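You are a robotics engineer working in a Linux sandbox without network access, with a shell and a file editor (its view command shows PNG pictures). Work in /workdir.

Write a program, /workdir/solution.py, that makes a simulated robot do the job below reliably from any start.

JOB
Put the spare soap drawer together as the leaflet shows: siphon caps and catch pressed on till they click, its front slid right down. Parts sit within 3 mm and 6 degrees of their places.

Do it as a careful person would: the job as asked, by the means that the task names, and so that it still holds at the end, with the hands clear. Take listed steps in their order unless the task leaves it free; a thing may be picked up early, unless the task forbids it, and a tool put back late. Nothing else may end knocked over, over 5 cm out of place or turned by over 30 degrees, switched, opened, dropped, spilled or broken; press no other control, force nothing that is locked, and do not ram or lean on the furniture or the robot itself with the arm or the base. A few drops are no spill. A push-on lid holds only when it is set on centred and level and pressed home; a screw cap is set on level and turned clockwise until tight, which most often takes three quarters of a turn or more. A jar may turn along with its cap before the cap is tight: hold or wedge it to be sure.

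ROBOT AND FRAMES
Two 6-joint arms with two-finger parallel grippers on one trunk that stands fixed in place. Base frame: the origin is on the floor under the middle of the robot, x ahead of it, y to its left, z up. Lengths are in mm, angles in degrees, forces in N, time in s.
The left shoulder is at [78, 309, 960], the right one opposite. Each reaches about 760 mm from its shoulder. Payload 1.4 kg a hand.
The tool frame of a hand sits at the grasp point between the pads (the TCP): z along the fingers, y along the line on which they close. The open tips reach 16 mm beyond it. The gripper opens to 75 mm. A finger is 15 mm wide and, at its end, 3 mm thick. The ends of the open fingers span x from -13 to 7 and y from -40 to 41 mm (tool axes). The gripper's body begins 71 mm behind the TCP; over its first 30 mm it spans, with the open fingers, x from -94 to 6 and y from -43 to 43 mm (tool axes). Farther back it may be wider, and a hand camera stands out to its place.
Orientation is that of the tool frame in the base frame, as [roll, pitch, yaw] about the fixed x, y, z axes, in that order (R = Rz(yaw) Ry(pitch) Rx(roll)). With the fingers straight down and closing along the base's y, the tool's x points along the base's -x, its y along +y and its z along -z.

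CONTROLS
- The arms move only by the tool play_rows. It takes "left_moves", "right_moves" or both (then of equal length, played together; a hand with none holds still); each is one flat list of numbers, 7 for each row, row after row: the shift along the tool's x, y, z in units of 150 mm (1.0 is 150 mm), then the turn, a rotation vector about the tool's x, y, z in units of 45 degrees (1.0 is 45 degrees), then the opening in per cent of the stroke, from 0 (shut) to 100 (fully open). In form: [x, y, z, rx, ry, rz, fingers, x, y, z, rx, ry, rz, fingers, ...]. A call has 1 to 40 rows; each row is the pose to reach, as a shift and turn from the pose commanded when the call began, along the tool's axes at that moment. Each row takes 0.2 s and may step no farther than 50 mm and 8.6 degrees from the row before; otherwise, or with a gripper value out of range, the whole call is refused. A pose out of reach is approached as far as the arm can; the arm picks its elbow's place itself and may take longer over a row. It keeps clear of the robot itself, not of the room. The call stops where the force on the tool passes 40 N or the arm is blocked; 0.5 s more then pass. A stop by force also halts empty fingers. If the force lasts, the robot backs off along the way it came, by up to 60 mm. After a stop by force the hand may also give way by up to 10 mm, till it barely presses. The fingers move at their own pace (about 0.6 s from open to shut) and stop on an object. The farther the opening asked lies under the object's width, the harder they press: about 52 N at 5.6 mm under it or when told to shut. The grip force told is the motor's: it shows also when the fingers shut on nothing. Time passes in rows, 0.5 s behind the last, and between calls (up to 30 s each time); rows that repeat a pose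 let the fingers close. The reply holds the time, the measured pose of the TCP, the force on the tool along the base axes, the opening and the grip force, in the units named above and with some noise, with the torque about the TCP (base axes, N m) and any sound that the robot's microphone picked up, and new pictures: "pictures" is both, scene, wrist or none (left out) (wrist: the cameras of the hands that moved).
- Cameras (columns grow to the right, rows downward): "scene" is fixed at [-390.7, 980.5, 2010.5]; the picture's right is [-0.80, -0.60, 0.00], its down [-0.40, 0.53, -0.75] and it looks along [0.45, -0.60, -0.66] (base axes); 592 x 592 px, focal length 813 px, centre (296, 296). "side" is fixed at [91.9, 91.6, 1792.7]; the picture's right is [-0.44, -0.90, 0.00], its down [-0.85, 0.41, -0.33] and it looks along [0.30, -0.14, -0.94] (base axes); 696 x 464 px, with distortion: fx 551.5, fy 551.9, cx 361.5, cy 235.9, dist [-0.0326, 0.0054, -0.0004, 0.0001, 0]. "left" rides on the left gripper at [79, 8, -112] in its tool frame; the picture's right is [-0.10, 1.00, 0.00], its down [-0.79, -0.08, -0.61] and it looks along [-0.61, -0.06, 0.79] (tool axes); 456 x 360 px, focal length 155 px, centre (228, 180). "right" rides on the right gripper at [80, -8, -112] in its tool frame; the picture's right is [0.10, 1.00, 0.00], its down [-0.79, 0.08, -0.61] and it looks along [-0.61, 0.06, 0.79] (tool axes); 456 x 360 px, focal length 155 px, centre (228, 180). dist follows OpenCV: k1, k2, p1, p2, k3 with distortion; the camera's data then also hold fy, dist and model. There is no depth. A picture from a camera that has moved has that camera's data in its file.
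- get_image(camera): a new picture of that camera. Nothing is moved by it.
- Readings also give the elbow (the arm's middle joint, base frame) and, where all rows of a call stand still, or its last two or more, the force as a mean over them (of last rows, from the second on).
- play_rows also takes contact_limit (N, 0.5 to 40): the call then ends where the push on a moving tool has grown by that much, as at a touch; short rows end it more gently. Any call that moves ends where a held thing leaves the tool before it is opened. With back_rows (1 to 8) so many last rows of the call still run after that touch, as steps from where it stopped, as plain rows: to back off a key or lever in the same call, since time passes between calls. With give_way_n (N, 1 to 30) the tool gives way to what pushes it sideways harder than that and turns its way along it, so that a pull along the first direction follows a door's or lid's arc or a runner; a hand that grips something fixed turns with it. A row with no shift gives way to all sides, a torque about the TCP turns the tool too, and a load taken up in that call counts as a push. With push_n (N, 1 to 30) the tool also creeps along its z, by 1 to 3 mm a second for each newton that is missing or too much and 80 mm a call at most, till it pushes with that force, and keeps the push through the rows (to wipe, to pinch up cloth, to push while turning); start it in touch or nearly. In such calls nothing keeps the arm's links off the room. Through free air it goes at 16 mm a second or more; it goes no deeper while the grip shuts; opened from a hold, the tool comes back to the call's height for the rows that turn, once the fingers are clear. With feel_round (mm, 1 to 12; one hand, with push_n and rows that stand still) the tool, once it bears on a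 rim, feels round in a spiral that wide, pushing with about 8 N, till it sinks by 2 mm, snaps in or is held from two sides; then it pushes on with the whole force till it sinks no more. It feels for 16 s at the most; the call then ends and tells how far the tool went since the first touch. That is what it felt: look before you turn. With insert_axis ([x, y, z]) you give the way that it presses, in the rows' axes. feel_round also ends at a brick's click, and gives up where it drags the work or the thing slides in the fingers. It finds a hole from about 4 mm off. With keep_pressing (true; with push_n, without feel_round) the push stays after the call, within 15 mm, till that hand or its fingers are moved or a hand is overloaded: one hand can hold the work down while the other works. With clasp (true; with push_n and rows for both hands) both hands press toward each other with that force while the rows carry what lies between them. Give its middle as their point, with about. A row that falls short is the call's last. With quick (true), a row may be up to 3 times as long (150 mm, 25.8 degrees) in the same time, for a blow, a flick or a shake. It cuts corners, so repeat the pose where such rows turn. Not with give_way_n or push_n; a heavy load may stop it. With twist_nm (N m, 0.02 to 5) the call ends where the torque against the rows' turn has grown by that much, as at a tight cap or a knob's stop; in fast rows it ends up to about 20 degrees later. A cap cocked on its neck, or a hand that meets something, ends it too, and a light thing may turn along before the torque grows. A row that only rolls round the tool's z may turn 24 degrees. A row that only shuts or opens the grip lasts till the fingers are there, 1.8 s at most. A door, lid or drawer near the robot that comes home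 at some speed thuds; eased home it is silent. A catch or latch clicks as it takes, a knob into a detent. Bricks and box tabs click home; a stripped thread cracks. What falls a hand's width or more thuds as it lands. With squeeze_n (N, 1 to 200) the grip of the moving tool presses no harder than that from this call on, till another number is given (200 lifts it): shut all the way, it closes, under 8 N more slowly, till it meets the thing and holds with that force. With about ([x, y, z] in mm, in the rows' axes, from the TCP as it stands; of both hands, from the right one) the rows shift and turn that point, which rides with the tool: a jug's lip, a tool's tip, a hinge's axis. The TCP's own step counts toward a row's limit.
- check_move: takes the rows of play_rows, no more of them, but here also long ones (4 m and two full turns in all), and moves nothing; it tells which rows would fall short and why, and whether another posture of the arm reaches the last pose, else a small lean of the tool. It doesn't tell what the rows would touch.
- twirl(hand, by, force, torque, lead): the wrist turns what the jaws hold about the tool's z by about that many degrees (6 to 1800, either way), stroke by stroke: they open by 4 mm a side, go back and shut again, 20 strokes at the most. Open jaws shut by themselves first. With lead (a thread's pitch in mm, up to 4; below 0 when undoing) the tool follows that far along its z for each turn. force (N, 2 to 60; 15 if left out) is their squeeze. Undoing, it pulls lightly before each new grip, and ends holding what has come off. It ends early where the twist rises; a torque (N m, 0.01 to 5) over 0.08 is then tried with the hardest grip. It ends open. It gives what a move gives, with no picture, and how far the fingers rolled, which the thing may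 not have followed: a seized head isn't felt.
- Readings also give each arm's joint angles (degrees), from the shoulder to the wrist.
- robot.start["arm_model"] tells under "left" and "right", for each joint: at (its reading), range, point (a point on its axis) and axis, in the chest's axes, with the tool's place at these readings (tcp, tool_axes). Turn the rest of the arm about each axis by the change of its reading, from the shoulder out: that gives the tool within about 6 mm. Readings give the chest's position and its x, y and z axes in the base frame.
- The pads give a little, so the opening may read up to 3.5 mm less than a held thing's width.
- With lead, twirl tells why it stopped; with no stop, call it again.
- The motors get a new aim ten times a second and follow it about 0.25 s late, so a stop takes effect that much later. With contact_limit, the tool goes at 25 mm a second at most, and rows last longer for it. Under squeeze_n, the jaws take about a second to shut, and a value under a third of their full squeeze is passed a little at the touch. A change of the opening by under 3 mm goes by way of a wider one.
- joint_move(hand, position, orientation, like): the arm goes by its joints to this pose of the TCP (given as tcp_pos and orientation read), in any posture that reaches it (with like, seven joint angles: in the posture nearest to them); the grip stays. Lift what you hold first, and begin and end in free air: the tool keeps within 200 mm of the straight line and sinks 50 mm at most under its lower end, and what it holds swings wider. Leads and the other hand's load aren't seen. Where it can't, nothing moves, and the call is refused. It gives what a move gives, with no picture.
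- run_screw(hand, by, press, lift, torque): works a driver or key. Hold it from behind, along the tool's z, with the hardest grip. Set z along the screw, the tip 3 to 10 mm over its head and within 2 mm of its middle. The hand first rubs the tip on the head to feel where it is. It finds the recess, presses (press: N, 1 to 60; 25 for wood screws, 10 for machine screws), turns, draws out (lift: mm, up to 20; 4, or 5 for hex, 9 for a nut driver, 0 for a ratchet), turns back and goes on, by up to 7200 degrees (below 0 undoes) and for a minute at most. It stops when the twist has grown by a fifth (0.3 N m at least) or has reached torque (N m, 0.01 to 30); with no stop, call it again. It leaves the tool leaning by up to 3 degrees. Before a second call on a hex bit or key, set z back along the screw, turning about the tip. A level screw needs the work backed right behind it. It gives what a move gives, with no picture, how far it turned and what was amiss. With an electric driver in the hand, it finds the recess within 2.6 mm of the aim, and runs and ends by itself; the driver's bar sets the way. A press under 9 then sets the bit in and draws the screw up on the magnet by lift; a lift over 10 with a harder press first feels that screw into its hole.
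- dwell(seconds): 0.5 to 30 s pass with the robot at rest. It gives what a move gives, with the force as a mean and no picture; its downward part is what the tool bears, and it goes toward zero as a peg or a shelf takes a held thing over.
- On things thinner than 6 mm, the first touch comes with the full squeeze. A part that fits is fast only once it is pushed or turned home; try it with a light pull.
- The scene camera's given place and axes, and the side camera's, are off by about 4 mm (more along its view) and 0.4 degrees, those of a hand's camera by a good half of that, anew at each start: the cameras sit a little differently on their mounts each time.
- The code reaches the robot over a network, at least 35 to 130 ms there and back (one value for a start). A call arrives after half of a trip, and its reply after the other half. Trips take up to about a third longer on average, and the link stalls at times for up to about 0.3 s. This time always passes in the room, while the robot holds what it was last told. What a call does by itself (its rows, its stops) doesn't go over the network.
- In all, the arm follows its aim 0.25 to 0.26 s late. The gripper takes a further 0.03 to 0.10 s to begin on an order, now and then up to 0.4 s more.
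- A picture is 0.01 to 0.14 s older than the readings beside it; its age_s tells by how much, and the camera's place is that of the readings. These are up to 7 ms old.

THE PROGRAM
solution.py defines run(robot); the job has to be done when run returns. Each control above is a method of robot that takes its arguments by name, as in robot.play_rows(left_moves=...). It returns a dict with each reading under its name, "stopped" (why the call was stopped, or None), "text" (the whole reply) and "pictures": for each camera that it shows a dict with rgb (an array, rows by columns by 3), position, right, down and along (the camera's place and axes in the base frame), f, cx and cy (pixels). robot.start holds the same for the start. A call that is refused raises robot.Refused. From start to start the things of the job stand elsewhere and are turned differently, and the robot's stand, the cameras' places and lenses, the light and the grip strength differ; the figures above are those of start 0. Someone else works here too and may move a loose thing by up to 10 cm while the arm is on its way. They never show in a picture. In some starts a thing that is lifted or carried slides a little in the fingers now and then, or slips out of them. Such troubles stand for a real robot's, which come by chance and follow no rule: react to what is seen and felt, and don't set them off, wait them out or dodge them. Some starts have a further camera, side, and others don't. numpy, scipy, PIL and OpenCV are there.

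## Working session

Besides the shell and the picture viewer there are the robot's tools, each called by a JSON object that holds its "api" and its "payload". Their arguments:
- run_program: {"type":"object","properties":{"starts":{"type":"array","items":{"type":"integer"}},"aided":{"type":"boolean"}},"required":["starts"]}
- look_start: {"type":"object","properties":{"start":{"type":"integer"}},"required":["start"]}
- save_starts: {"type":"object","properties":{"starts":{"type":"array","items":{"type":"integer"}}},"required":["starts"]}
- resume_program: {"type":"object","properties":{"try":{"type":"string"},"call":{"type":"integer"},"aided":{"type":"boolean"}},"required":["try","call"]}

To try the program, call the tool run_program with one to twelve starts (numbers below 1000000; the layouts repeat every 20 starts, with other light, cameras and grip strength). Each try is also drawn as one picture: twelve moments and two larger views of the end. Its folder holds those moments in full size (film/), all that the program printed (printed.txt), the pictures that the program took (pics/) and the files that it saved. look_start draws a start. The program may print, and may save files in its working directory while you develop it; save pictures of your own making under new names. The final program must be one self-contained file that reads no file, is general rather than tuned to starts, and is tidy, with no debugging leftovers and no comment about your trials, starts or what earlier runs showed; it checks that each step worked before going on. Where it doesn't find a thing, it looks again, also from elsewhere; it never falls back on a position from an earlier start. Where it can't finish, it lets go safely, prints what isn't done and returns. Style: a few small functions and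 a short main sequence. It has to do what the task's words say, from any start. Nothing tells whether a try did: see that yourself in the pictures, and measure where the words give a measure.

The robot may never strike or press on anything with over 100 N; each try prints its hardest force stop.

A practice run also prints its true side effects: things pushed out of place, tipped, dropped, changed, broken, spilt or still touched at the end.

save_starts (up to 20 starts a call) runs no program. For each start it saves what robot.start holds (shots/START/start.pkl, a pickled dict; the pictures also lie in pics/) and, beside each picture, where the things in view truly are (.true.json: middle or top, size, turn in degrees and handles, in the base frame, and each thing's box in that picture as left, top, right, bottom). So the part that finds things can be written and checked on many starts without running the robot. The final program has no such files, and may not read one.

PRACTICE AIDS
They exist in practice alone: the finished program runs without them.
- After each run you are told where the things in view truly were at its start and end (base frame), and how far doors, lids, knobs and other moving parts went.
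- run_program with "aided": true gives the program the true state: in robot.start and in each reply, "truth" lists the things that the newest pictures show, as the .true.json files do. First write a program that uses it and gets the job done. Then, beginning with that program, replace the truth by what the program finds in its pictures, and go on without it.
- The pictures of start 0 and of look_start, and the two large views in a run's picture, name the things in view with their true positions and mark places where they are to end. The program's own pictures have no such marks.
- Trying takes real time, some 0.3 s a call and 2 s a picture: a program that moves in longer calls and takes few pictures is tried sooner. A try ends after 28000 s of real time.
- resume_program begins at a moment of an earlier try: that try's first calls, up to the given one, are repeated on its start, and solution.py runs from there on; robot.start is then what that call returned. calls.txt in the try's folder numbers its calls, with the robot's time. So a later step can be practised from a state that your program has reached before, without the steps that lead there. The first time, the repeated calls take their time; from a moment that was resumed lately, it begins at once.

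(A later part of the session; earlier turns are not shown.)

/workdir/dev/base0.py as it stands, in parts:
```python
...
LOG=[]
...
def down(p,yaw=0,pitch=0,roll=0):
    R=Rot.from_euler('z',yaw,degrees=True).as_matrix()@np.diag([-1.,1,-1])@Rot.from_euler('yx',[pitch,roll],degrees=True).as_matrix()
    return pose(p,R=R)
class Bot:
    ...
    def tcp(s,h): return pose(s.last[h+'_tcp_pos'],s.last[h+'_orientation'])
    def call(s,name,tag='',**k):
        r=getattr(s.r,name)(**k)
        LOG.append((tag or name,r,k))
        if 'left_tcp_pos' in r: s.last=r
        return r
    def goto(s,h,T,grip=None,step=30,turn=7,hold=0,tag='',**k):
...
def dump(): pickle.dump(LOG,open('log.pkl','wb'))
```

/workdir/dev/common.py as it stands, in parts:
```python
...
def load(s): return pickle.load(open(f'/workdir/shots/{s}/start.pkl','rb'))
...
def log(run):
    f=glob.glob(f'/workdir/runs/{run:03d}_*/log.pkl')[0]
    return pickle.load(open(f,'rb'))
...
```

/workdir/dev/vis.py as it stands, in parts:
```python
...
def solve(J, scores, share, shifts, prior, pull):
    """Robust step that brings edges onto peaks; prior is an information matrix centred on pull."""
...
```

View /workdir/v/a.png

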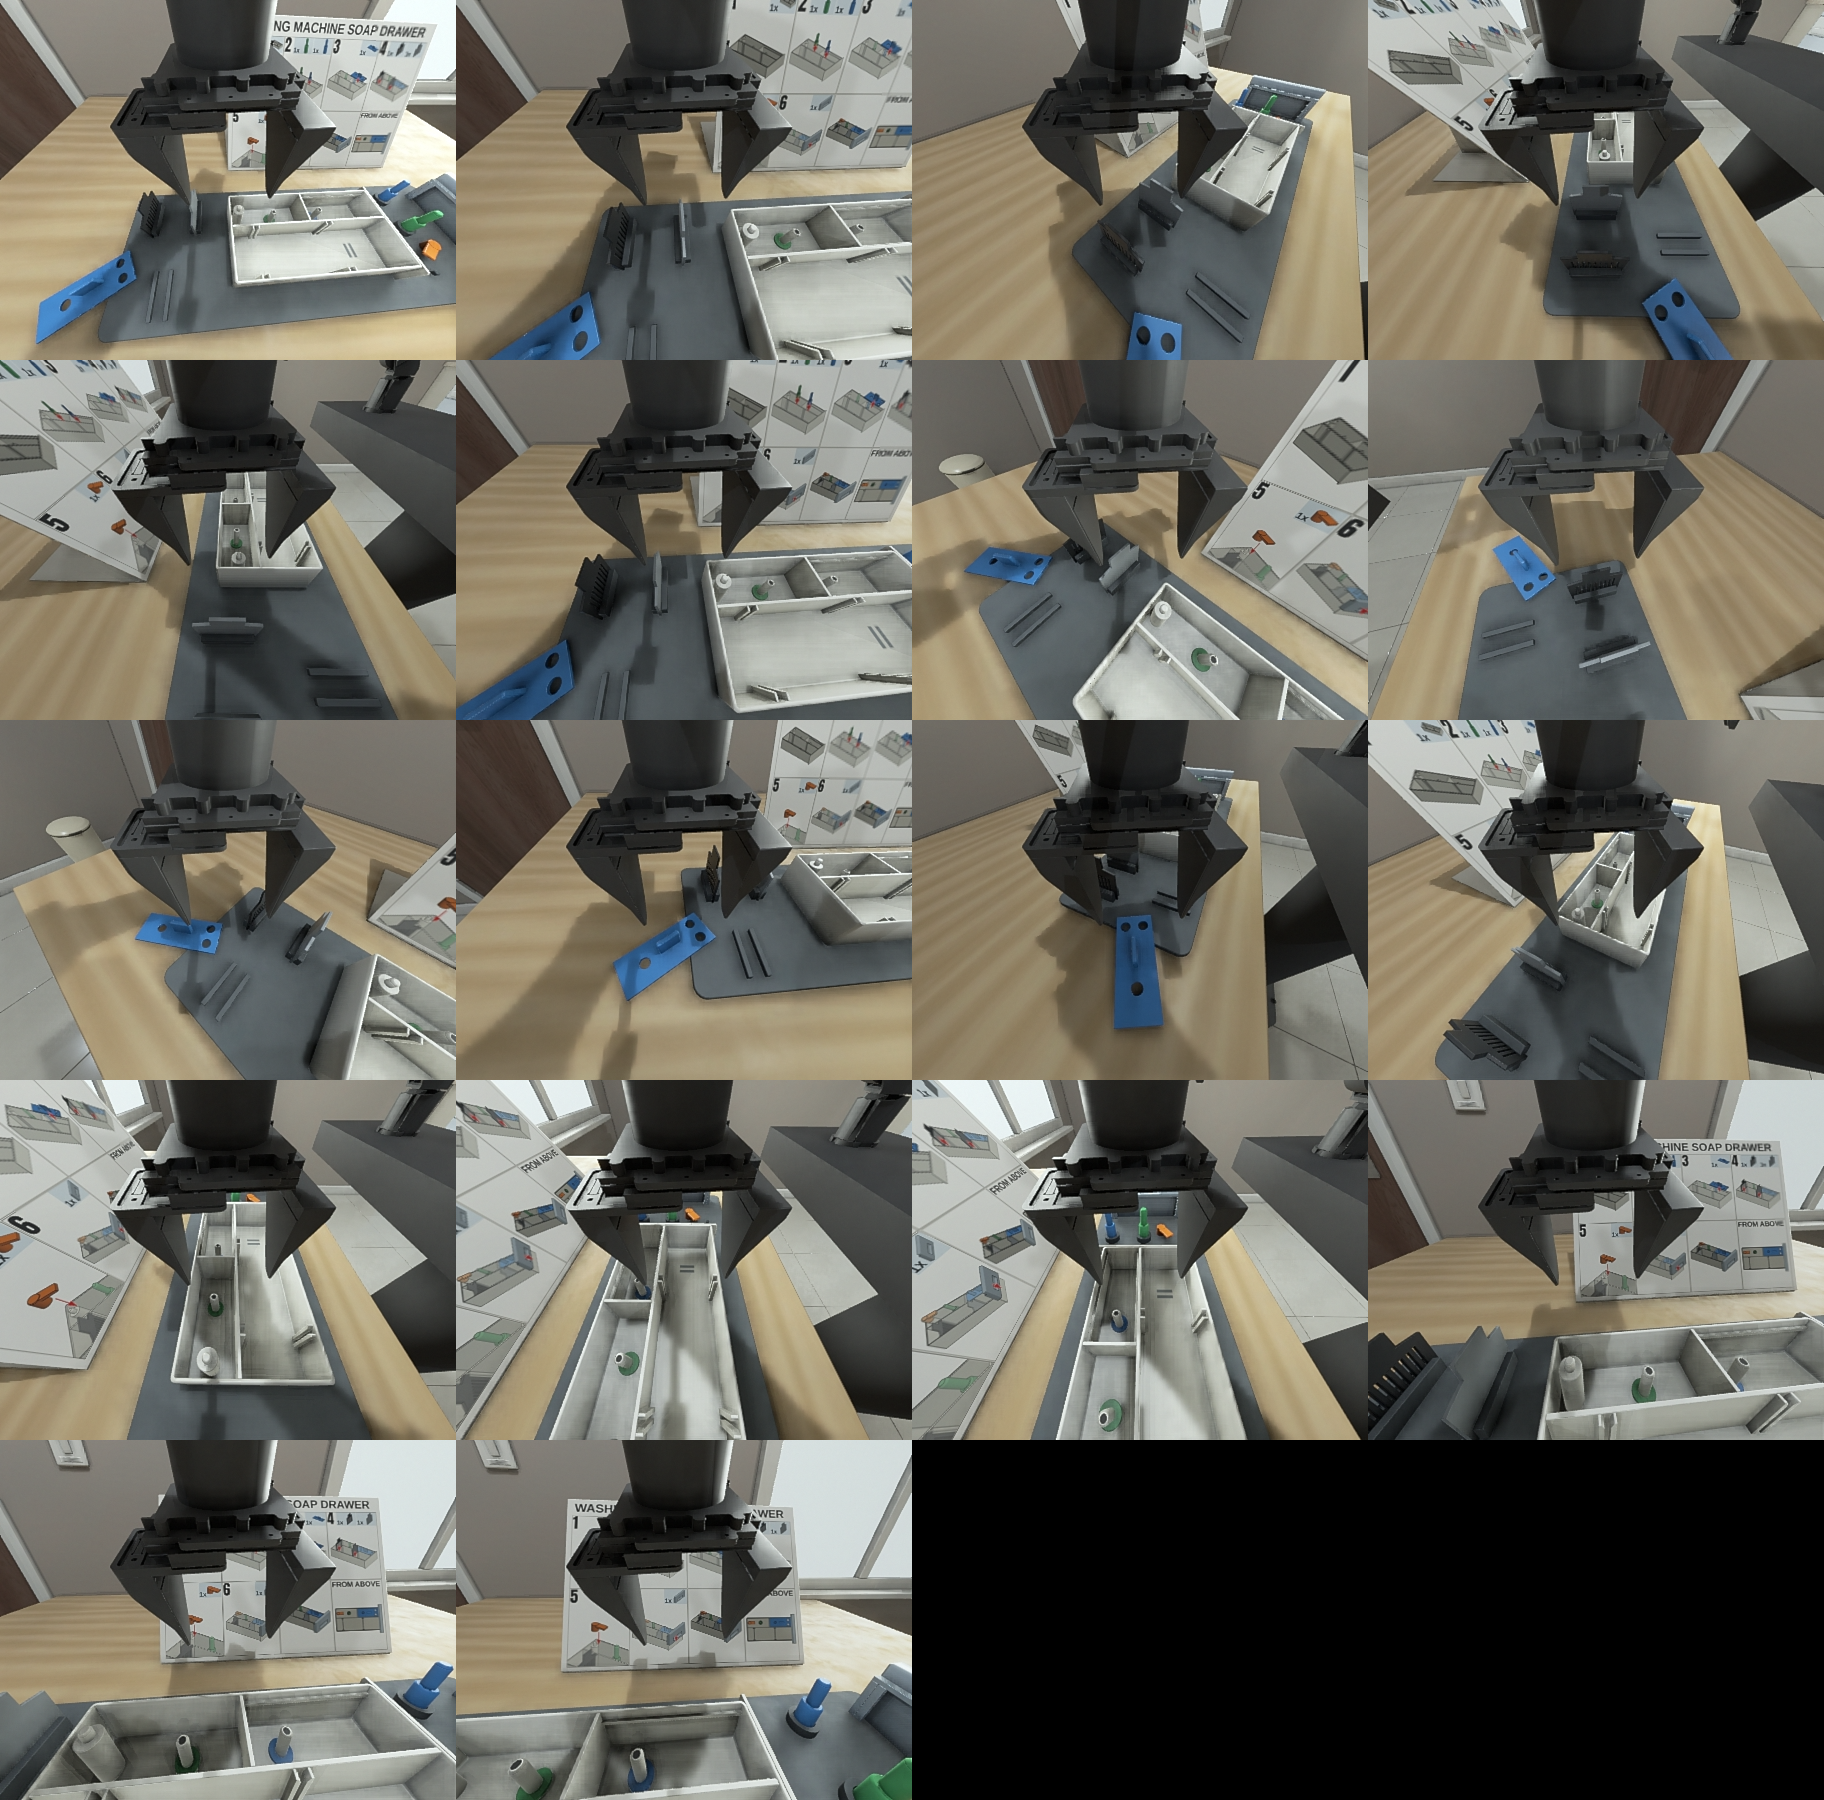

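View /workdir/v/b.png

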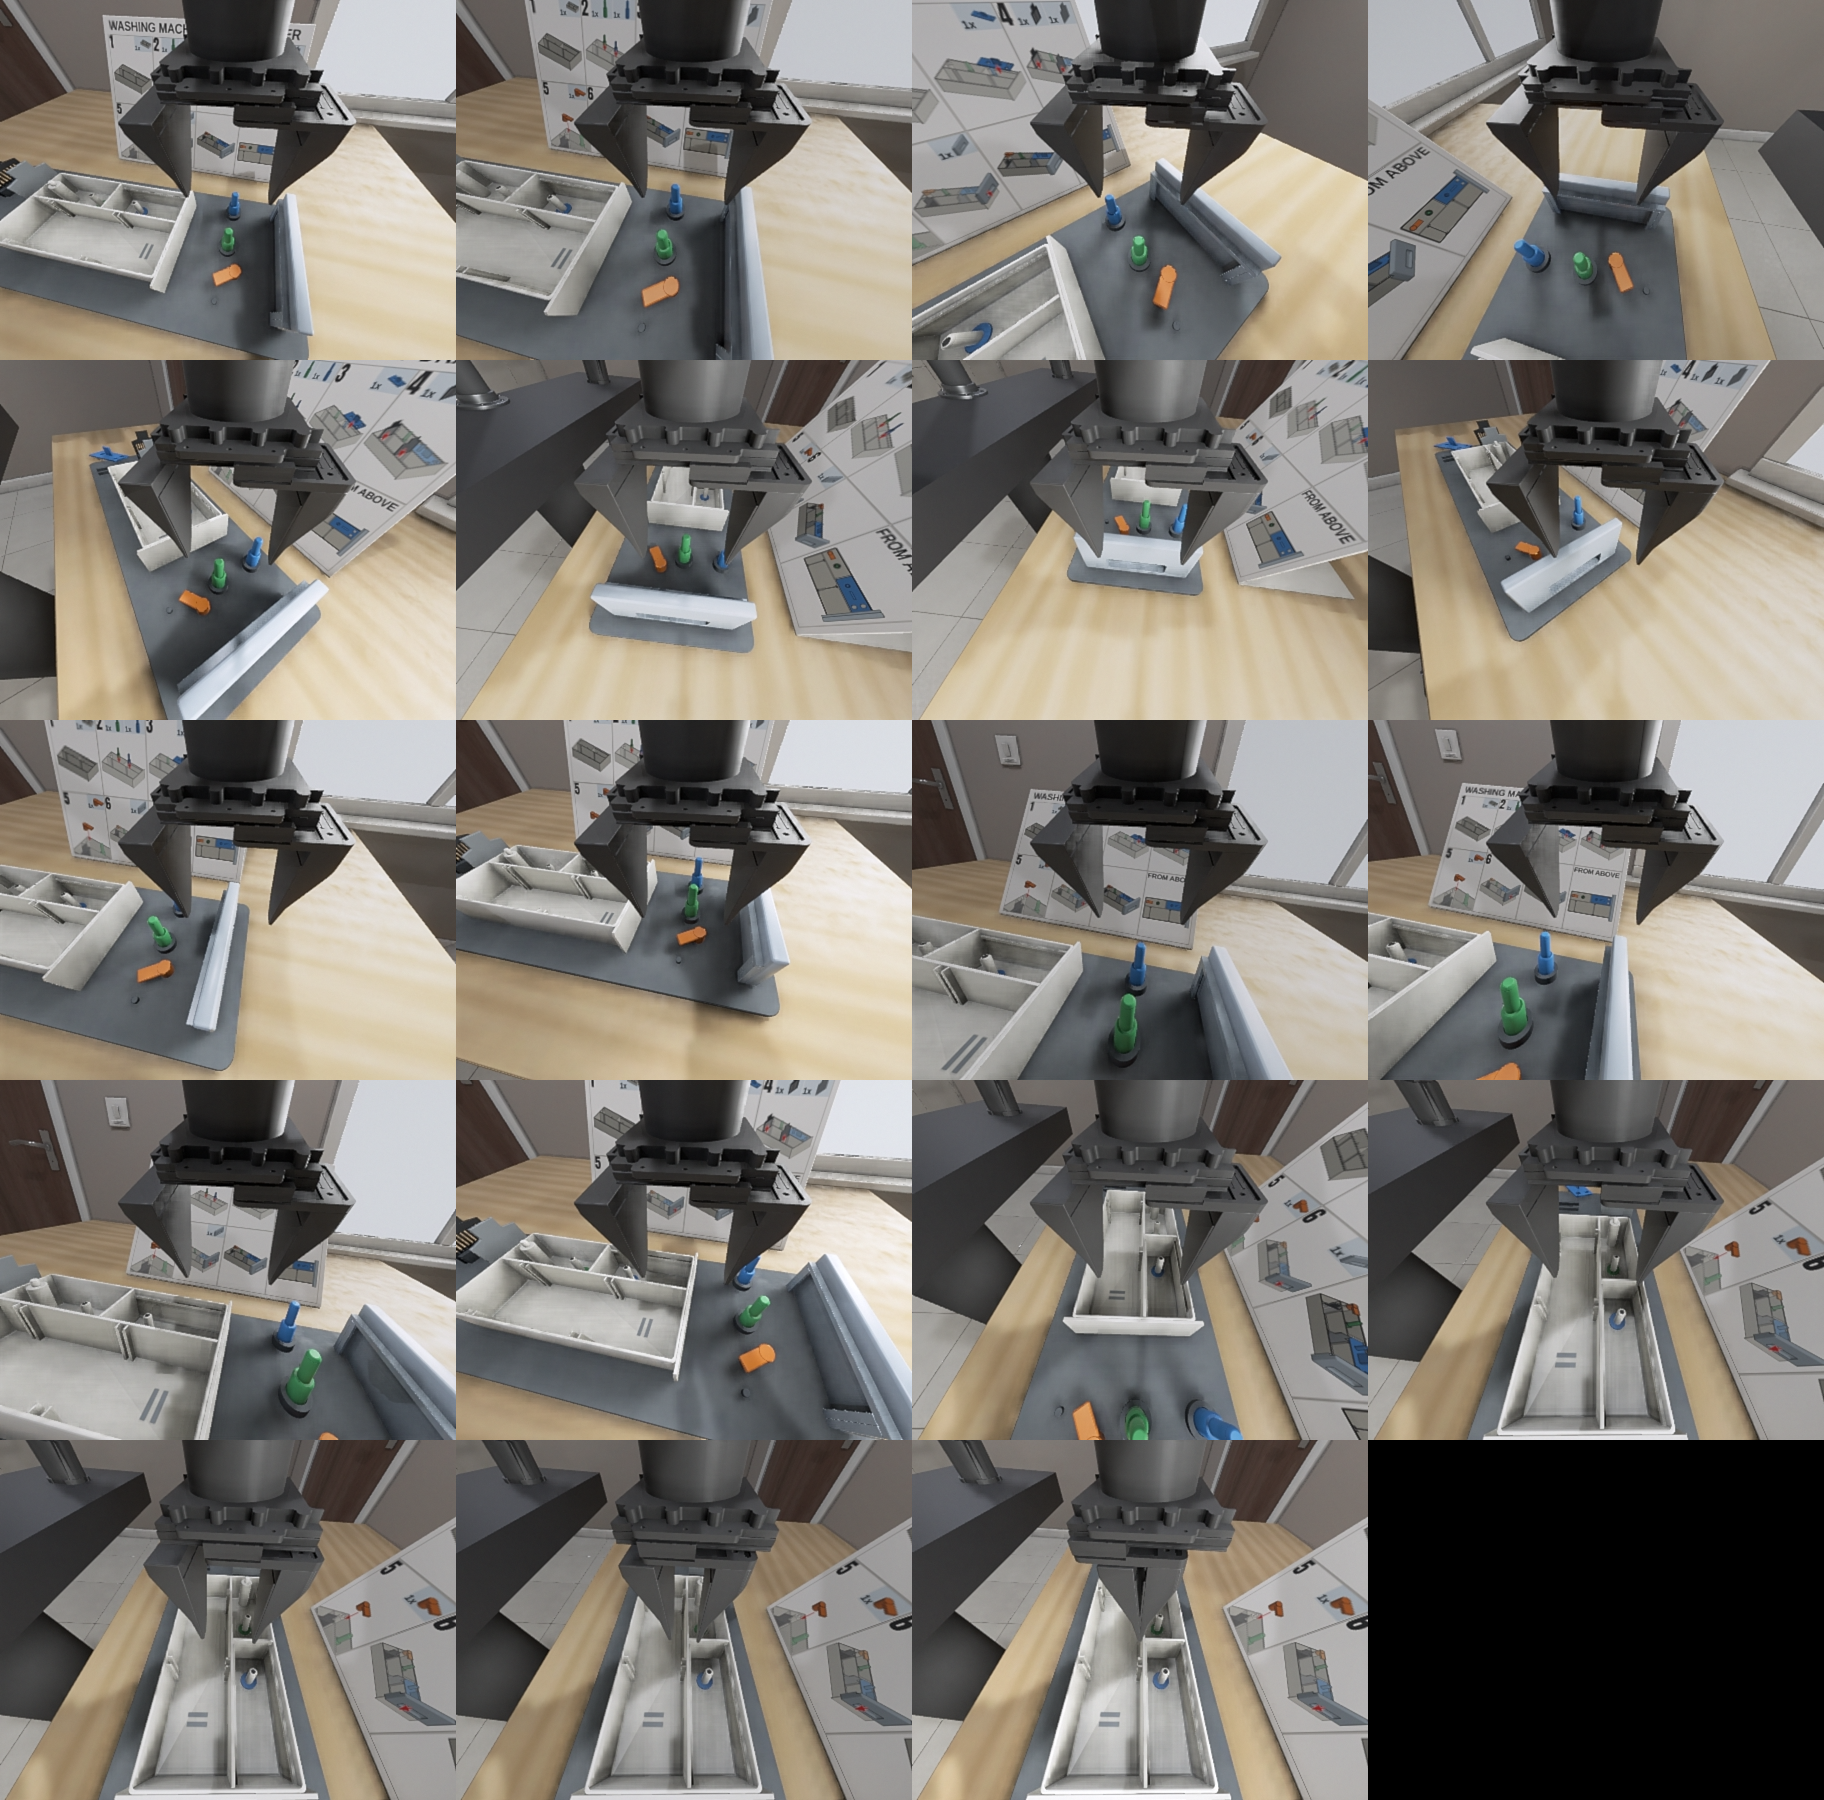

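```bash
cd /workdir/dev; python -c "
from common import *
s=load(0)
print(s.keys());print(s['arm_model']);print(s['text'])
print(load(7)['arm_model']['left']['point'], load(7)['chest position'])
L=log(5)
print(L[3][1].keys())
"; cat t5.py | head -70; cat e3.py
```

```text
dict_keys(['stopped', 'text', 't', 'left_tcp_pos', 'left_orientation', 'left_contact_force', 'left_wrist_torque', 'left_gripper_width', 'left_grasp_force', 'left_joint angles', 'left_elbow', 'right_tcp_pos', 'right_orientation', 'right_contact_force', 'right_wrist_torque', 'right_gripper_width', 'right_grasp_force', 'right_joint angles', 'right_elbow', 'chest position', 'chest axes', 'pictures', 'arm_model'])
{'left': {'at': [-27.57, 5.31, 0.0, 104.03, 70.72, 90.75, -27.46], 'range': [[-148.0, 173.0], [-88.0, 118.0], [0.0, 0.0], [2.0, 175.0], [-88.0, 88.0], [2.0, 178.0], [-118.0, 118.0]], 'point': [[60.0, 300.0, -40.9], [77.7, 309.2, 0.0], [77.7, 309.2, 0.0], [99.4, 320.5, 262.9], [321.9, 436.7, 238.4], [356.9, 455.0, 164.3], [321.6, 437.1, 129.1]], 'axis': [[0.0, 0.0, -1.0], [-0.4628, 0.8864, 0.0], [0.0, 0.0, 0.0], [-0.4628, 0.8864, 0.0], [-0.4628, 0.8864, 0.0], [0.8864, 0.4628, -0.001], [0.0069, -0.0111, 0.9999]], 'slides': [False, False, False, False, False, False, False], 'tcp': [276.7, 438.5, -1.6], 'tool_axes': [[-1.0, -0.0019, 0.0069], [-0.0018, 0.9999, 0.0111], [-0.0069, 0.0111, -0.9999]]}, 'right': {'at': [-38.87, 4.98, 0.0, 104.3, 70.81, 90.52, -38.79], 'range': [[-148.0, 173.0], [-88.0, 118.0], [0.0, 0.0], [2.0, 175.0], [-88.0, 88.0], [2.0, 178.0], [-118.0, 118.0]], 'point': [[60.0, -300.0, -40.9], [75.6, -312.5, 0.0], [75.6, -312.5, 0.0], [93.4, -326.9, 263.0], [288.9, -484.5, 238.8], [319.5, -509.2, 164.7], [288.6, -484.6, 129.5]], 'axis': [[0.0, 0.0, 1.0], [0.6275, 0.7786, 0.0], [0.0, 0.0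, 0.0], [0.6275, 0.7786, 0.0], [0.6275, 0.7786, 0.0], [-0.7786, 0.6275, 0.0015], [-0.0069, -0.0061, -1.0]], 'slides': [False, False, False, False, False, False, False], 'tcp': [243.7, -485.4, -1.2], 'tool_axes': [[-1.0, 0.0015, 0.0068], [0.0014, 1.0, -0.0061], [-0.0069, -0.0061, -1.0]]}}
t: 0.0
left_tcp_pos: [276.6, 438.6, 958.5]
left_orientation: [179.4, -0.4, -179.9]
left_contact_force: [0.3, 0.6, -0.2]
left_wrist_torque: [0.03, 0.02, 0.01]
left_gripper_width: 75.0
left_grasp_force: 0.1
left_joint angles: [-27.6, 5.3, 0.0, 104.0, 70.7, 90.7, -27.5]
left_elbow: [99.0, 320.7, 1222.4]
right_tcp_pos: [243.7, -485.4, 958.9]
right_orientation: [-179.6, -0.4, 179.9]
right_contact_force: [0.1, 0.1, -0.6]
right_wrist_torque: [0.01, 0.01, 0.01]
right_gripper_width: 75.1
right_grasp_force: 0.1
right_joint angles: [-38.9, 5.0, 0.0, 104.3, 70.8, 90.5, -38.8]
right_elbow: [92.8, -327.3, 1225.1]
chest position: [0.1, 0.2, 960.1]
chest axes: [[1.0, 0.0, 0.0], [0.0, 1.0, 0.0], [0.0, 0.0, 1.0]]
[[60.0, 300.0, -40.9], [73.7, 314.6, 0.0], [73.7, 314.6, 0.0], [82.9, 324.5, 263.7], [254.3, 508.1, 240.9], [281.8, 537.6, 167.3], [254.8, 509.2, 131.6]] [-0.1, 0.1, 959.8]
dict_keys(['stopped', 'text', 't', 'left_tcp_pos', 'left_orientation', 'left_contact_force', 'left_wrist_torque', 'left_gripper_width', 'left_grasp_force', 'left_joint angles', 'left_elbow', 'right_tcp_pos', 'right_orientation', 'right_contact_force', 'right_wrist_torque', 'right_gripper_width', 'right_grasp_force', 'right_joint angles', 'right_elbow', "right joints allow a turn about the tool's z of", 'chest position', 'chest axes', 'truth', 'pictures'])
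from ba import *
np.set_printoptions(suppress=True,linewidth=200,precision=2)
out=[]
for h in('left','right'):
    ims=[];Ts=[]
    for s in range(20):
        r=load(s);p=r['pictures'][h];T=inv(tcp(r,h))@cam(p,np.zeros(3));Ts.append(T)
        ims.append(p['rgb'].astype(float))
    print(h,np.mean(Ts,0),np.std([change(Ts[0],T) for T in Ts],0))
    m=np.median(ims,0)
    out.append(up((255*(m/255)**.6).astype(np.uint8)[140:330,100:356][::-1,::-1],3.5))
save('a.png',grid(out,2))
def run(robot):
    np.set_printoptions(suppress=True,linewidth=200,precision=2)
    b=Bot(robot);h='right'
    B=np.array([385,-30,0.])
    def step(d,n=1,hold=0,**k):
        T=b.tcp(h);dl=T[:3,:3].T@np.array(d,float);rows=[]
        for i in list(range(1,n+1))+[n]*hold: rows+=list(dl*i/n/150)+[0,0,0,b.grip[h]]
        r=b.call('play_rows',right_moves=[float(x) for x in rows],**k);T2=b.tcp(h)
        print(d,k,'t',r['t'],'moved',T2[:3,3]-T[:3,3],'at',T2[:3,3]-B,Rot.from_matrix(T2[:3,:3]@T[:3,:3].T).as_rotvec(degrees=True),'F',r[h+'_contact_force'],r['stopped'])
        return r
    try:
        b.goto('left',down([300,420,960]),tag='park')
        T=down(B+[-30,-180,830])
        b.goto(h,T,grip=0);b.goto(h,T)
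        for i in range(2): step((0,0,0),hold=3)
        for a in range(3):
            for s in (.5,.5,.5,.5,-.5,-.5,-.5,-.5,2,-2,5,-5):
                step(tuple(np.eye(3)[a]*s))
        T=down(B+[-30,-160,770]);b.goto(h,T);b.goto(h,T)
        r=step((0,0,-35),n=10,contact_limit=4.)
        print(r['text'])
        step((0,0,0),hold=2)
        for i in range(5): step((0,0,-2),hold=2)
        step((0,0,15),n=2)
        r=step((0,0,0),hold=10,push_n=8.)
        print(r['text'])
        step((0,0,0),hold=2)
        r=step((0,0,0),hold=10,push_n=20.)
        step((0,0,0),hold=2)
        step((0,0,20),n=2)
        T=down(B+[-30,-150,775],90);b.goto(h,T);b.goto(h,T,pictures='wrist')
        r=step((0,35,0),n=10,contact_limit=4.)
        for i in range(3): step((0,3,0),hold=2)
        step((0,-30,0),n=2)
        step((0,0,100),n=4)
    finally: dump()
```

```bash
cd /workdir/dev; cat > e4.py <<'E'
import cv2
inv,norm=np.linalg.inv,np.linalg.norm
def P(p=(0,0,0),r=(0,0,0)):
    T=np.eye(4);T[:3,:3]=cv2.Rodrigues(np.radians(np.array(r,float)))[0];T[:3,3]=p;return T
def turn_of(T): return Rot.from_matrix(T[:3,:3]).as_rotvec(degrees=True)
def nudged(T,s): return P(T[:3,3]+s[:3],s[3:])@P(r=turn_of(T))
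def change(A,B): return np.r_[B[:3,3]-A[:3,3],turn_of(B@inv(A))]
class Chain:
    def __init__(s,model,chest):
        m=[i for i,a in enumerate(model['axis']) if any(a)]
        s.at,s.range,s.points,s.axes=(np.array(model[k])[m] for k in('at','range','point','axis'));s.m=m
        s.points=s.points+chest;s.tool=P(np.add(model['tcp'],chest),Rot.from_matrix(np.array(model['tool_axes']).T).as_rotvec(degrees=True))
    def forward(s,q):
        T=np.eye(4);ax=[];pt=[]
        for a,p,x in zip(q-s.at,s.points,s.axes):
            T=T@P(p,a*x)@P(-p);ax.append(T[:3,:3]@x);pt.append(T[:3,:3]@p+T[:3,3])
        T=T@s.tool
        return T,np.c_[np.radians(np.cross(ax,T[:3,3]-pt)),ax].T
    def inverse(s,G):
        q=np.array([0,30,100,40,90,0.])
        for i in range(30):
            T,J=s.forward(q);d=np.linalg.solve(J,change(T,G));q=q+d/max(1,abs(d).max()/25)
            if abs(d).max()<.001: return q
def run(robot):
    np.set_printoptions(suppress=True,linewidth=200,precision=2)
    b=Bot(robot);h='right';K=Chain(robot.start['arm_model'][h],robot.start['chest position'])
    S=dict(C=b.tcp(h));rec=[]
    def play(path,tag,**k):
        rows=[];C=S['C']
        for T in path:
            D=inv(C)@T;rows+=list(D[:3,3]/150)+list(turn_of(D)/45)+[30]
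        r=b.call('play_rows',tag,right_moves=[float(x) for x in rows],**k);S['C']=path[-1]
        rec.append((tag,S['C'],b.tcp(h),r[h+'_contact_force'],r['t'],r['stopped']))
    def line(A,B,step=25,turn=6):
        d=change(A,B);n=int(max(1,np.ceil(norm(d[:3])/step),np.ceil(norm(d[3:])/turn)))
        return [nudged(A,d*i/n) for i in range(1,n+1)]
    up=lambda T,z:P((0,0,z))@T
    def pattern(kind,C):
        if kind=='A': return line(S['C'],up(C,20))+line(up(C,20),C,5)
        q=K.inverse(up(C,20));side=np.array([1,0,0,0,1.5,1.5])
        if kind=='B': mid=[K.forward(q+side*a)[0] for a in(1.5,1.5,.7,0)]
        if kind=='D': mid=[K.forward(q+side*a)[0] for a in(1.5,1.5,-1.1,-1.1,.8,.8,-.6,-.6,.45,.45,-.3,-.3,.2,.2,0)]
        return line(S['C'],up(C,20))+mid+line(up(C,20),C,5)
    try:
        b.goto('left',down([300,420,960]),tag='park')
        rng=np.random.default_rng(0)
        for G0 in (down([420,30,900]),down([420,90,900],85,-20),down([300,-230,900],0)):
            play(line(S['C'],G0),'go')
            for kind in 'ABD':
                for trial in range(3):
                    G=nudged(G0,rng.normal(size=6)*[1.5,1.5,1.5,.5,.5,.5])
                    for it in range(3):
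                        play(pattern(kind,nudged(S['C'],change(b.tcp(h),G))),kind)
                        print(kind,trial,it,change(G,b.tcp(h)))
                A=b.tcp(h)
                for i in range(8):
                    play(line(S['C'],up(S['C'],-5),2.5),'down');print('  down',change(A,b.tcp(h)),b.last[h+'_contact_force'])
                play(line(S['C'],up(S['C'],40),10),'up');print('  up',change(A,b.tcp(h)))
                play(pattern(kind,S['C']),kind);A=b.tcp(h)
                play([S['C']]*6,'push',push_n=8.);print('  push',change(A,b.tcp(h)),b.last['t'],b.last['stopped'])
                S['C']=S['C']@P((0,0,(inv(A)@b.tcp(h))[2,3]))
                play(line(S['C'],G0),'go');play(pattern(kind,S['C']),kind)
    finally:
        LOG.append(('rec',{},rec));dump()
E
cat base0.py e4.py > ../solution.py
```

```text
(no output)
```

{"api": "run_program", "payload": {"starts": [8], "aided": true}}

```text
start 8: the program crashed; ended at 29 s after 24 calls; force stops 0; side effects: none; picture: runs/006_start8/film.png
truly, at the start (base frame, mm): softener cover middle [236.0, 14.0, 734.0], turned 90.0 degrees; liquid flap middle [435.0, 170.0, 767.0], turned -90.0 degrees; lint comb middle [435.0, 245.0, 767.0], turned -90.0 degrees; drawer front middle [385.0, -314.0, 769.0], turned -90.0 degrees; blue siphon cap middle [455.0, -230.0, 764.0], turned -90.0 degrees; green siphon cap middle [390.0, -230.0, 764.0], turned -90.0 degrees; release catch middle [315.0, -237.0, 739.0], turned -90.0 degrees; spare soap drawer middle [385.0, -22.0, 762.0], turned -90.0 degrees; dark work board middle [385.0, -30.0, 734.0], turned -90.0 degrees; drawer leaflet middle [662.0, -91.0, 853.0], turned -103.0 degrees
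truly, at the end (base frame, mm): softener cover middle [236.0, 14.0, 734.0], turned 90.0 degrees; liquid flap middle [435.0, 170.0, 767.0], turned -90.0 degrees; lint comb middle [435.0, 245.0, 767.0], turned -90.0 degrees; drawer front middle [385.0, -314.0, 769.0], turned -90.0 degrees; blue siphon cap middle [455.0, -230.0, 764.0], turned -90.0 degrees; green siphon cap middle [390.0, -230.0, 764.0], turned -90.0 degrees; release catch middle [315.0, -237.0, 739.0], turned -90.0 degrees; spare soap drawer middle [385.0, -22.0, 762.0], turned -90.0 degrees; dark work board middle [385.0, -30.0, 734.0], turned -90.0 degrees; drawer leaflet middle [662.0, -91.0, 853.0], turned -103.0 degrees
park left t 2.8 err [-0.8  1.4 -0.6] [-0.5 -0.1 -0.2] F [-1.9, -1.2, -1.0] w 75.1 None
A 0 0 [ -4.69 -22.4    8.74   1.95  -1.83  -0.34]
A 0 1 [ -4.39 -22.2    9.14   2.05  -1.93  -0.34]
A 0 2 [ -4.19 -20.4    9.24   2.15  -2.13  -0.33]
A 1 0 [ -4.76 -20.52  11.26   3.13  -2.39  -0.14]
A 1 1 [ -5.36 -19.82  11.26   3.13  -2.39  -0.14]
A 1 2 [ -8.36 -21.72   7.06   2.43  -1.49  -0.18]
A 2 0 [ -3.61 -18.87   7.87   2.16  -1.53  -0.  ]
A 2 1 [ -5.21 -19.17   6.37   1.86  -1.23  -0.01]
A 2 2 [ -5.41 -18.97   6.37   1.86  -1.23  -0.01]
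  down [ 3.1   2.8   4.3   0.8  -0.9   0.03] [0.6, 0.0, 1.1]
  down [ 4.5   4.5  -1.6   0.7  -0.8   0.02] [-4.2, -3.7, -1.9]
  down [ 7.1   9.   -5.6   1.1  -1.2   0.04] [-4.6, -3.6, -1.8]
  down [  8.     8.9  -11.3    0.7   -1.     0.02] [3.1, 0.7, -0.5]
  down [ 10.    11.2  -13.5    0.89  -1.3    0.03] [-5.1, -4.9, -0.9]
  down [ 11.1   12.   -18.     0.8   -1.2    0.03] [2.5, 1.8, 0.7]
  down [  9.8   12.3  -22.3    0.5   -0.7    0.12] [-3.0, -2.8, -1.0]
  down [  9.7   12.4  -27.1    0.2   -0.4    0.11] [-3.5, -3.3, -1.4]
  up [-1.    0.7  -2.   -0.3   0.2  -0.11]
  push [ -7.5   -5.8  -29.5   -2.09   2.61  -0.03] 25.1 None
Traceback (most recent call last):
  File "solution.py", line 85, in run
    play(pattern(kind,nudged(S['C'],change(b.tcp(h),G))),kind)
         ~~~~~~~^^^^^^^^^^^^^^^^^^^^^^^^^^^^^^^^^^^^^^^^
  File "solution.py", line 73, in pattern
    if kind=='B': mid=[K.forward(q+side*a)[0] for a in(1.5,1.5,.7,0)]
                                 ~^~~~~~~
TypeError: unsupported operand type(s) for +: 'NoneType' and 'float'
```

```bash
cd /workdir/dev; python -c "
from common import *
np.set_printoptions(suppress=True,linewidth=200,precision=2)
L=log(6)
for t,C,M,F,tt,st in L[-1][2]: print(t,C[:3,3],M[:3,3],F,tt,st)
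print(L[4][1]['text']); print(np.array(L[4][2]['right_moves']).reshape(-1,7))
"
```

```text
go [420.  30. 900.] [411.7   3.5 907.1] [-5.5, -4.4, -1.3] 5.4 None
A [428.49  56.3  893.86] [415.5   7.4 909.7] [-5.7, -3.9, -1.9] 6.3 None
A [433.18  78.7  885.12] [415.8   7.6 910.1] [-3.7, -2.5, -1.4] 7.1 None
A [437.57 100.91 875.98] [416.    9.4 910.2] [-4.6, -3.0, -0.8] 7.8 None
A [443.52 122.93 864.73] [417.2  10.9 910.2] [0.5, -1.2, -0.8] 8.6 None
A [448.28 143.45 853.47] [416.6  11.6 910.2] [-2.0, -1.9, -0.7] 9.4 None
A [453.63 163.27 842.22] [413.6   9.7 906. ] [1.2, -0.1, -0.6] 10.2 None
A [456.55 183.24 834.35] [412.9  10.8 906. ] [-2.5, -1.3, -1.8] 10.9 None
A [460.16 202.11 826.48] [411.3  10.5 904.5] [2.1, 1.9, 1.2] 11.7 None
A [465.37 221.28 820.11] [411.1  10.7 904.5] [2.2, 1.2, -0.6] 12.5 None
down [465.37 221.28 815.11] [414.2  13.5 908.8] [0.6, 0.0, 1.1] 13.4 None
down [465.37 221.28 810.11] [415.6  15.2 902.9] [-4.2, -3.7, -1.9] 14.4 None
down [465.37 221.28 805.11] [418.2  19.7 898.9] [-4.6, -3.6, -1.8] 15.4 None
down [465.37 221.28 800.11] [419.1  19.6 893.2] [3.1, 0.7, -0.5] 16.3 None
down [465.37 221.28 795.11] [421.1  21.9 891. ] [-5.1, -4.9, -0.9] 17.3 None
down [465.37 221.28 790.11] [422.2  22.7 886.5] [2.5, 1.8, 0.7] 18.3 None
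down [465.37 221.28 785.11] [420.9  23.  882.2] [-3.0, -2.8, -1.0] 19.2 None
down [465.37 221.28 780.11] [420.8  23.1 877.4] [-3.5, -3.3, -1.4] 20.2 None
up [465.37 221.28 820.11] [410.1  11.4 902.5] [4.9, 4.2, 0.0] 21.8 None
A [465.37 221.28 820.11] [410.   11.8 912.5] [-1.0, -1.6, -0.6] 23.4 None
push [465.37 221.28 820.11] [402.5   6.  883. ] [2.5, 1.9, 0.3] 25.1 None
go [420.  30. 900.] [ 346.1 -199.3  909.3] [2.1, 0.1, 0.6] 27.5 None
A [420.  30. 900.] [ 344.9 -200.1  913.6] [-0.3, -0.2, 1.0] 29.1 None
t: 7.1
left_tcp_pos: [299.3, 421.5, 959.5]
left_orientation: [179.5, 0.1, -179.8]
left_contact_force: [-2.0, -0.8, 0.3]
left_wrist_torque: [0.06, -0.02, 0.01]
left_gripper_width: 75.1
left_grasp_force: 0.2
left_joint angles: [-23.0, 7.8, 0.0, 100.9, 71.0, 90.4, -22.8]
left_elbow: [111.4, 323.8, 1222.2]
right_tcp_pos: [415.8, 7.6, 910.1]
right_orientation: [177.9, 2.2, 179.8]
right_contact_force: [-3.7, -2.5, -1.4]
right_wrist_torque: [0.14, -0.13, 0.03]
right_gripper_width: 22.2
right_grasp_force: 0.1
right_joint angles: [37.4, 58.5, 0.0, 32.9, 85.5, 89.7, 37.6]
right_elbow: [251.4, -152.4, 1098.7]
right hand out of reach, approached as far as the arm can: row 1 (row 1: joint 4 at its end (1 is at the shoulder); short by 13.0 mm and 1.0 degrees)
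right joints allow a turn about the tool's z of: [80.0, 0.0]
chest position: [-0.1, -0.0, 959.9]
chest axes: [[1.0, 0.0, 0.0], [0.0, 1.0, 0.0], [0.0, 0.0, 1.0]]
[[-0.02  0.07 -0.04  0.02  0.02 -0.   30.  ]
 [-0.03  0.15 -0.08  0.04  0.04 -0.01 30.  ]
 [-0.03  0.15 -0.05  0.04  0.04 -0.01 30.  ]
 [-0.03  0.15 -0.01  0.04  0.04 -0.01 30.  ]
 [-0.03  0.15  0.02  0.04  0.04 -0.01 30.  ]
 [-0.03  0.15  0.05  0.04  0.04 -0.01 30.  ]]
```

```bash
cd /workdir/dev; cat > t8.py <<'E'
from common import *
exec(open('base0.py').read());exec(open('e4.py').read())
s=load(0);K=Chain(s['arm_model']['right'],s['chest position'])
for z in (740,780,820,860,900,940,980):
    row=[]
    for pitch in (0,-10,-20,-30,-45):
        ok=[]
        for r in range(100,800,5):
            q=K.inverse(down([60+r,-300,z],0,pitch))
            if q is not None and (q>K.range[:,0]+2).all() and (q<K.range[:,1]-2).all(): ok.append(r)
        row.append((min(ok),max(ok)))
    print(z,row)
E
python t8.py
```

```text
740 [(100, 490), (110, 530), (155, 575), (200, 615), (255, 670)]
780 [(100, 485), (100, 530), (135, 570), (185, 615), (255, 670)]
820 [(100, 480), (100, 520), (100, 565), (130, 610), (235, 670)]
860 [(100, 470), (100, 510), (100, 555), (100, 600), (135, 665)]
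900 [(100, 450), (100, 500), (100, 540), (100, 585), (120, 655)]
940 [(100, 420), (100, 480), (100, 525), (100, 570), (100, 640)]
980 [(100, 370), (100, 450), (100, 505), (100, 550), (100, 625)]
```

```bash
cd /workdir/dev; sed -i 's/for G0 in (down(\[420,30,900\]),down(\[420,90,900\],85,-20),down(\[300,-230,900\],0)):/for G0 in (down([420,30,890],40,-22),down([400,60,900],85,-25),down([380,-150,890],0)):/' e4.py; cat base0.py e4.py > ../solution.py
```

```text
(no output)
```

{"api": "run_program", "payload": {"starts": [8], "aided": true}}

```text
start 8: the program ran to its end; ended at 402 s after 202 calls; force stops 0; side effects: none; picture: runs/007_start8/film.png
truly, at the start (base frame, mm): softener cover middle [236.0, 14.0, 734.0], turned 90.0 degrees; liquid flap middle [435.0, 170.0, 767.0], turned -90.0 degrees; lint comb middle [435.0, 245.0, 767.0], turned -90.0 degrees; drawer front middle [385.0, -314.0, 769.0], turned -90.0 degrees; blue siphon cap middle [455.0, -230.0, 764.0], turned -90.0 degrees; green siphon cap middle [390.0, -230.0, 764.0], turned -90.0 degrees; release catch middle [315.0, -237.0, 739.0], turned -90.0 degrees; spare soap drawer middle [385.0, -22.0, 762.0], turned -90.0 degrees; dark work board middle [385.0, -30.0, 734.0], turned -90.0 degrees; drawer leaflet middle [662.0, -91.0, 853.0], turned -103.0 degrees
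truly, at the end (base frame, mm): softener cover middle [236.0, 14.0, 734.0], turned 90.0 degrees; liquid flap middle [435.0, 170.0, 767.0], turned -90.0 degrees; lint comb middle [435.0, 245.0, 767.0], turned -90.0 degrees; drawer front middle [385.0, -314.0, 769.0], turned -90.0 degrees; blue siphon cap middle [455.0, -230.0, 764.0], turned -90.0 degrees; green siphon cap middle [390.0, -230.0, 764.0], turned -90.0 degrees; release catch middle [315.0, -237.0, 739.0], turned -90.0 degrees; spare soap drawer middle [385.0, -22.0, 762.0], turned -90.0 degrees; dark work board middle [385.0, -30.0, 734.0], turned -90.0 degrees; drawer leaflet middle [662.0, -91.0, 853.0], turned -103.0 degrees
]
  down [ 0.8 -0.3 -5.1  0.2 -0.4  0.1] [-1.1, -0.6, -1.4]
  down [ 2.6   1.   -8.8   0.29 -0.7   0.1 ] [1.6, 0.0, 0.5]
  down [  2.3   1.1 -12.7   0.3  -0.6   0.1] [1.0, 0.1, 0.6]
  down [  2.4   0.4 -18.2   0.3  -0.6   0.1] [0.6, -0.3, 0.9]
  down [  2.2   0.6 -23.7   0.3  -0.6   0.1] [-0.1, -0.5, 1.0]
  down [  2.5   0.1 -29.7   0.3  -0.6   0.1] [0.1, 0.8, 0.0]
  down [  2.3    0.1  -33.9    0.29  -0.7    0.1 ] [0.4, 1.0, 0.7]
  up [-2.2  -1.6  -8.4  -0.39  0.9   0.2 ]
  push [  0.9  -0.3 -16.    0.3  -0.7  -0.1] 299.0 None
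B 0 0 [-1.77  1.61 -0.25  0.01  0.32  0.36]
B 0 1 [-0.87 -1.39 -2.45 -0.18  0.12 -0.24]
B 0 2 [ 0.43  0.41  1.35 -0.08 -0.18  0.06]
B 1 0 [ 0.46  0.52  2.22 -0.02 -0.1   0.12]
B 1 1 [-0.94  0.22 -1.38  0.07  0.1  -0.08]
B 1 2 [ 1.36  0.62  1.22  0.08 -0.1  -0.08]
B 2 0 [-0.45 -1.34 -3.21 -0.31  0.51  0.01]
B 2 1 [-0.95  0.66  0.39  0.19 -0.18  0.01]
B 2 2 [ 1.55  1.16  1.59  0.19 -0.38  0.21]
  down [-0.2 -1.2 -4.1 -0.1  0.1 -0. ] [-0.3, 0.2, 0.8]
  down [ 0.5 -1.5 -8.2 -0.1 -0.  -0. ] [0.5, 0.4, 0.5]
  down [  0.6  -1.1 -14.   -0.1   0.1  -0. ] [-0.6, 0.4, 0.6]
  down [  0.9  -1.5 -19.3  -0.1  -0.   -0. ] [0.0, 0.1, 1.1]
  down [  0.4  -1.6 -23.5  -0.1   0.1  -0. ] [-0.2, 0.6, 0.7]
  down [ -0.1  -2.2 -29.6  -0.1  -0.   -0. ] [-0.4, 1.2, 0.9]
  down [ -0.5  -2.1 -33.3  -0.1   0.1   0.1] [-0.4, 0.4, -0.5]
  down [  0.1  -1.6 -38.7  -0.1   0.1   0.1] [0.2, 0.0, 0.7]
  up [ -4.3   -3.2  -10.    -0.61   1.5    0.11]
  push [  0.5   0.2 -17.    0.2  -0.4   0. ] 336.5 None
D 0 0 [-1.48 -1.46 -2.95  0.15  0.5  -0.24]
D 0 1 [ 1.82  0.84  3.35  0.06 -0.3   0.16]
D 0 2 [-0.58 -0.36 -0.25 -0.14 -0.1  -0.04]
D 1 0 [ 1.63 -0.23  0.07  0.15 -0.3  -0.36]
D 1 1 [-0.87 -0.53  0.47 -0.04  0.11  0.24]
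D 1 2 [-0.57  1.07 -0.23  0.06  0.11 -0.06]
D 2 0 [ 0.45 -0.14 -0.92 -0.   -0.15  0.25]
D 2 1 [-0.95 -0.04  0.58  0.    0.25 -0.05]
D 2 2 [ 0.25  0.16 -0.12  0.1  -0.06 -0.15]
  down [ 1.6  0.6 -4.5  0.1 -0.1 -0. ] [0.6, -0.6, 0.8]
  down [ 1.1  0.3 -9.7 -0.  -0.1 -0. ] [0.8, 0.2, 1.2]
  down [  1.8   0.4 -15.3   0.1  -0.1  -0. ] [1.4, 0.2, 0.8]
  down [  0.9   0.6 -20.1   0.    0.   -0. ] [-0.1, 0.1, 1.7]
  down [  0.9   0.4 -25.1   0.1  -0.1  -0. ] [-0.2, -0.1, 0.8]
  down [  0.5  -0.2 -29.6   0.1  -0.1  -0. ] [0.9, -0.1, 0.1]
  down [  0.8  -0.1 -34.1   0.1  -0.1  -0. ] [-0.8, 0.6, 0.1]
  down [  1.1   0.2 -39.3   0.1  -0.1  -0. ] [0.6, 0.3, 0.0]
  up [ -2.4   -2.2  -10.7   -0.59   1.4    0.01]
  push [  0.7  -0.4 -17.5   0.2  -0.4  -0.1] 397.0 None
```

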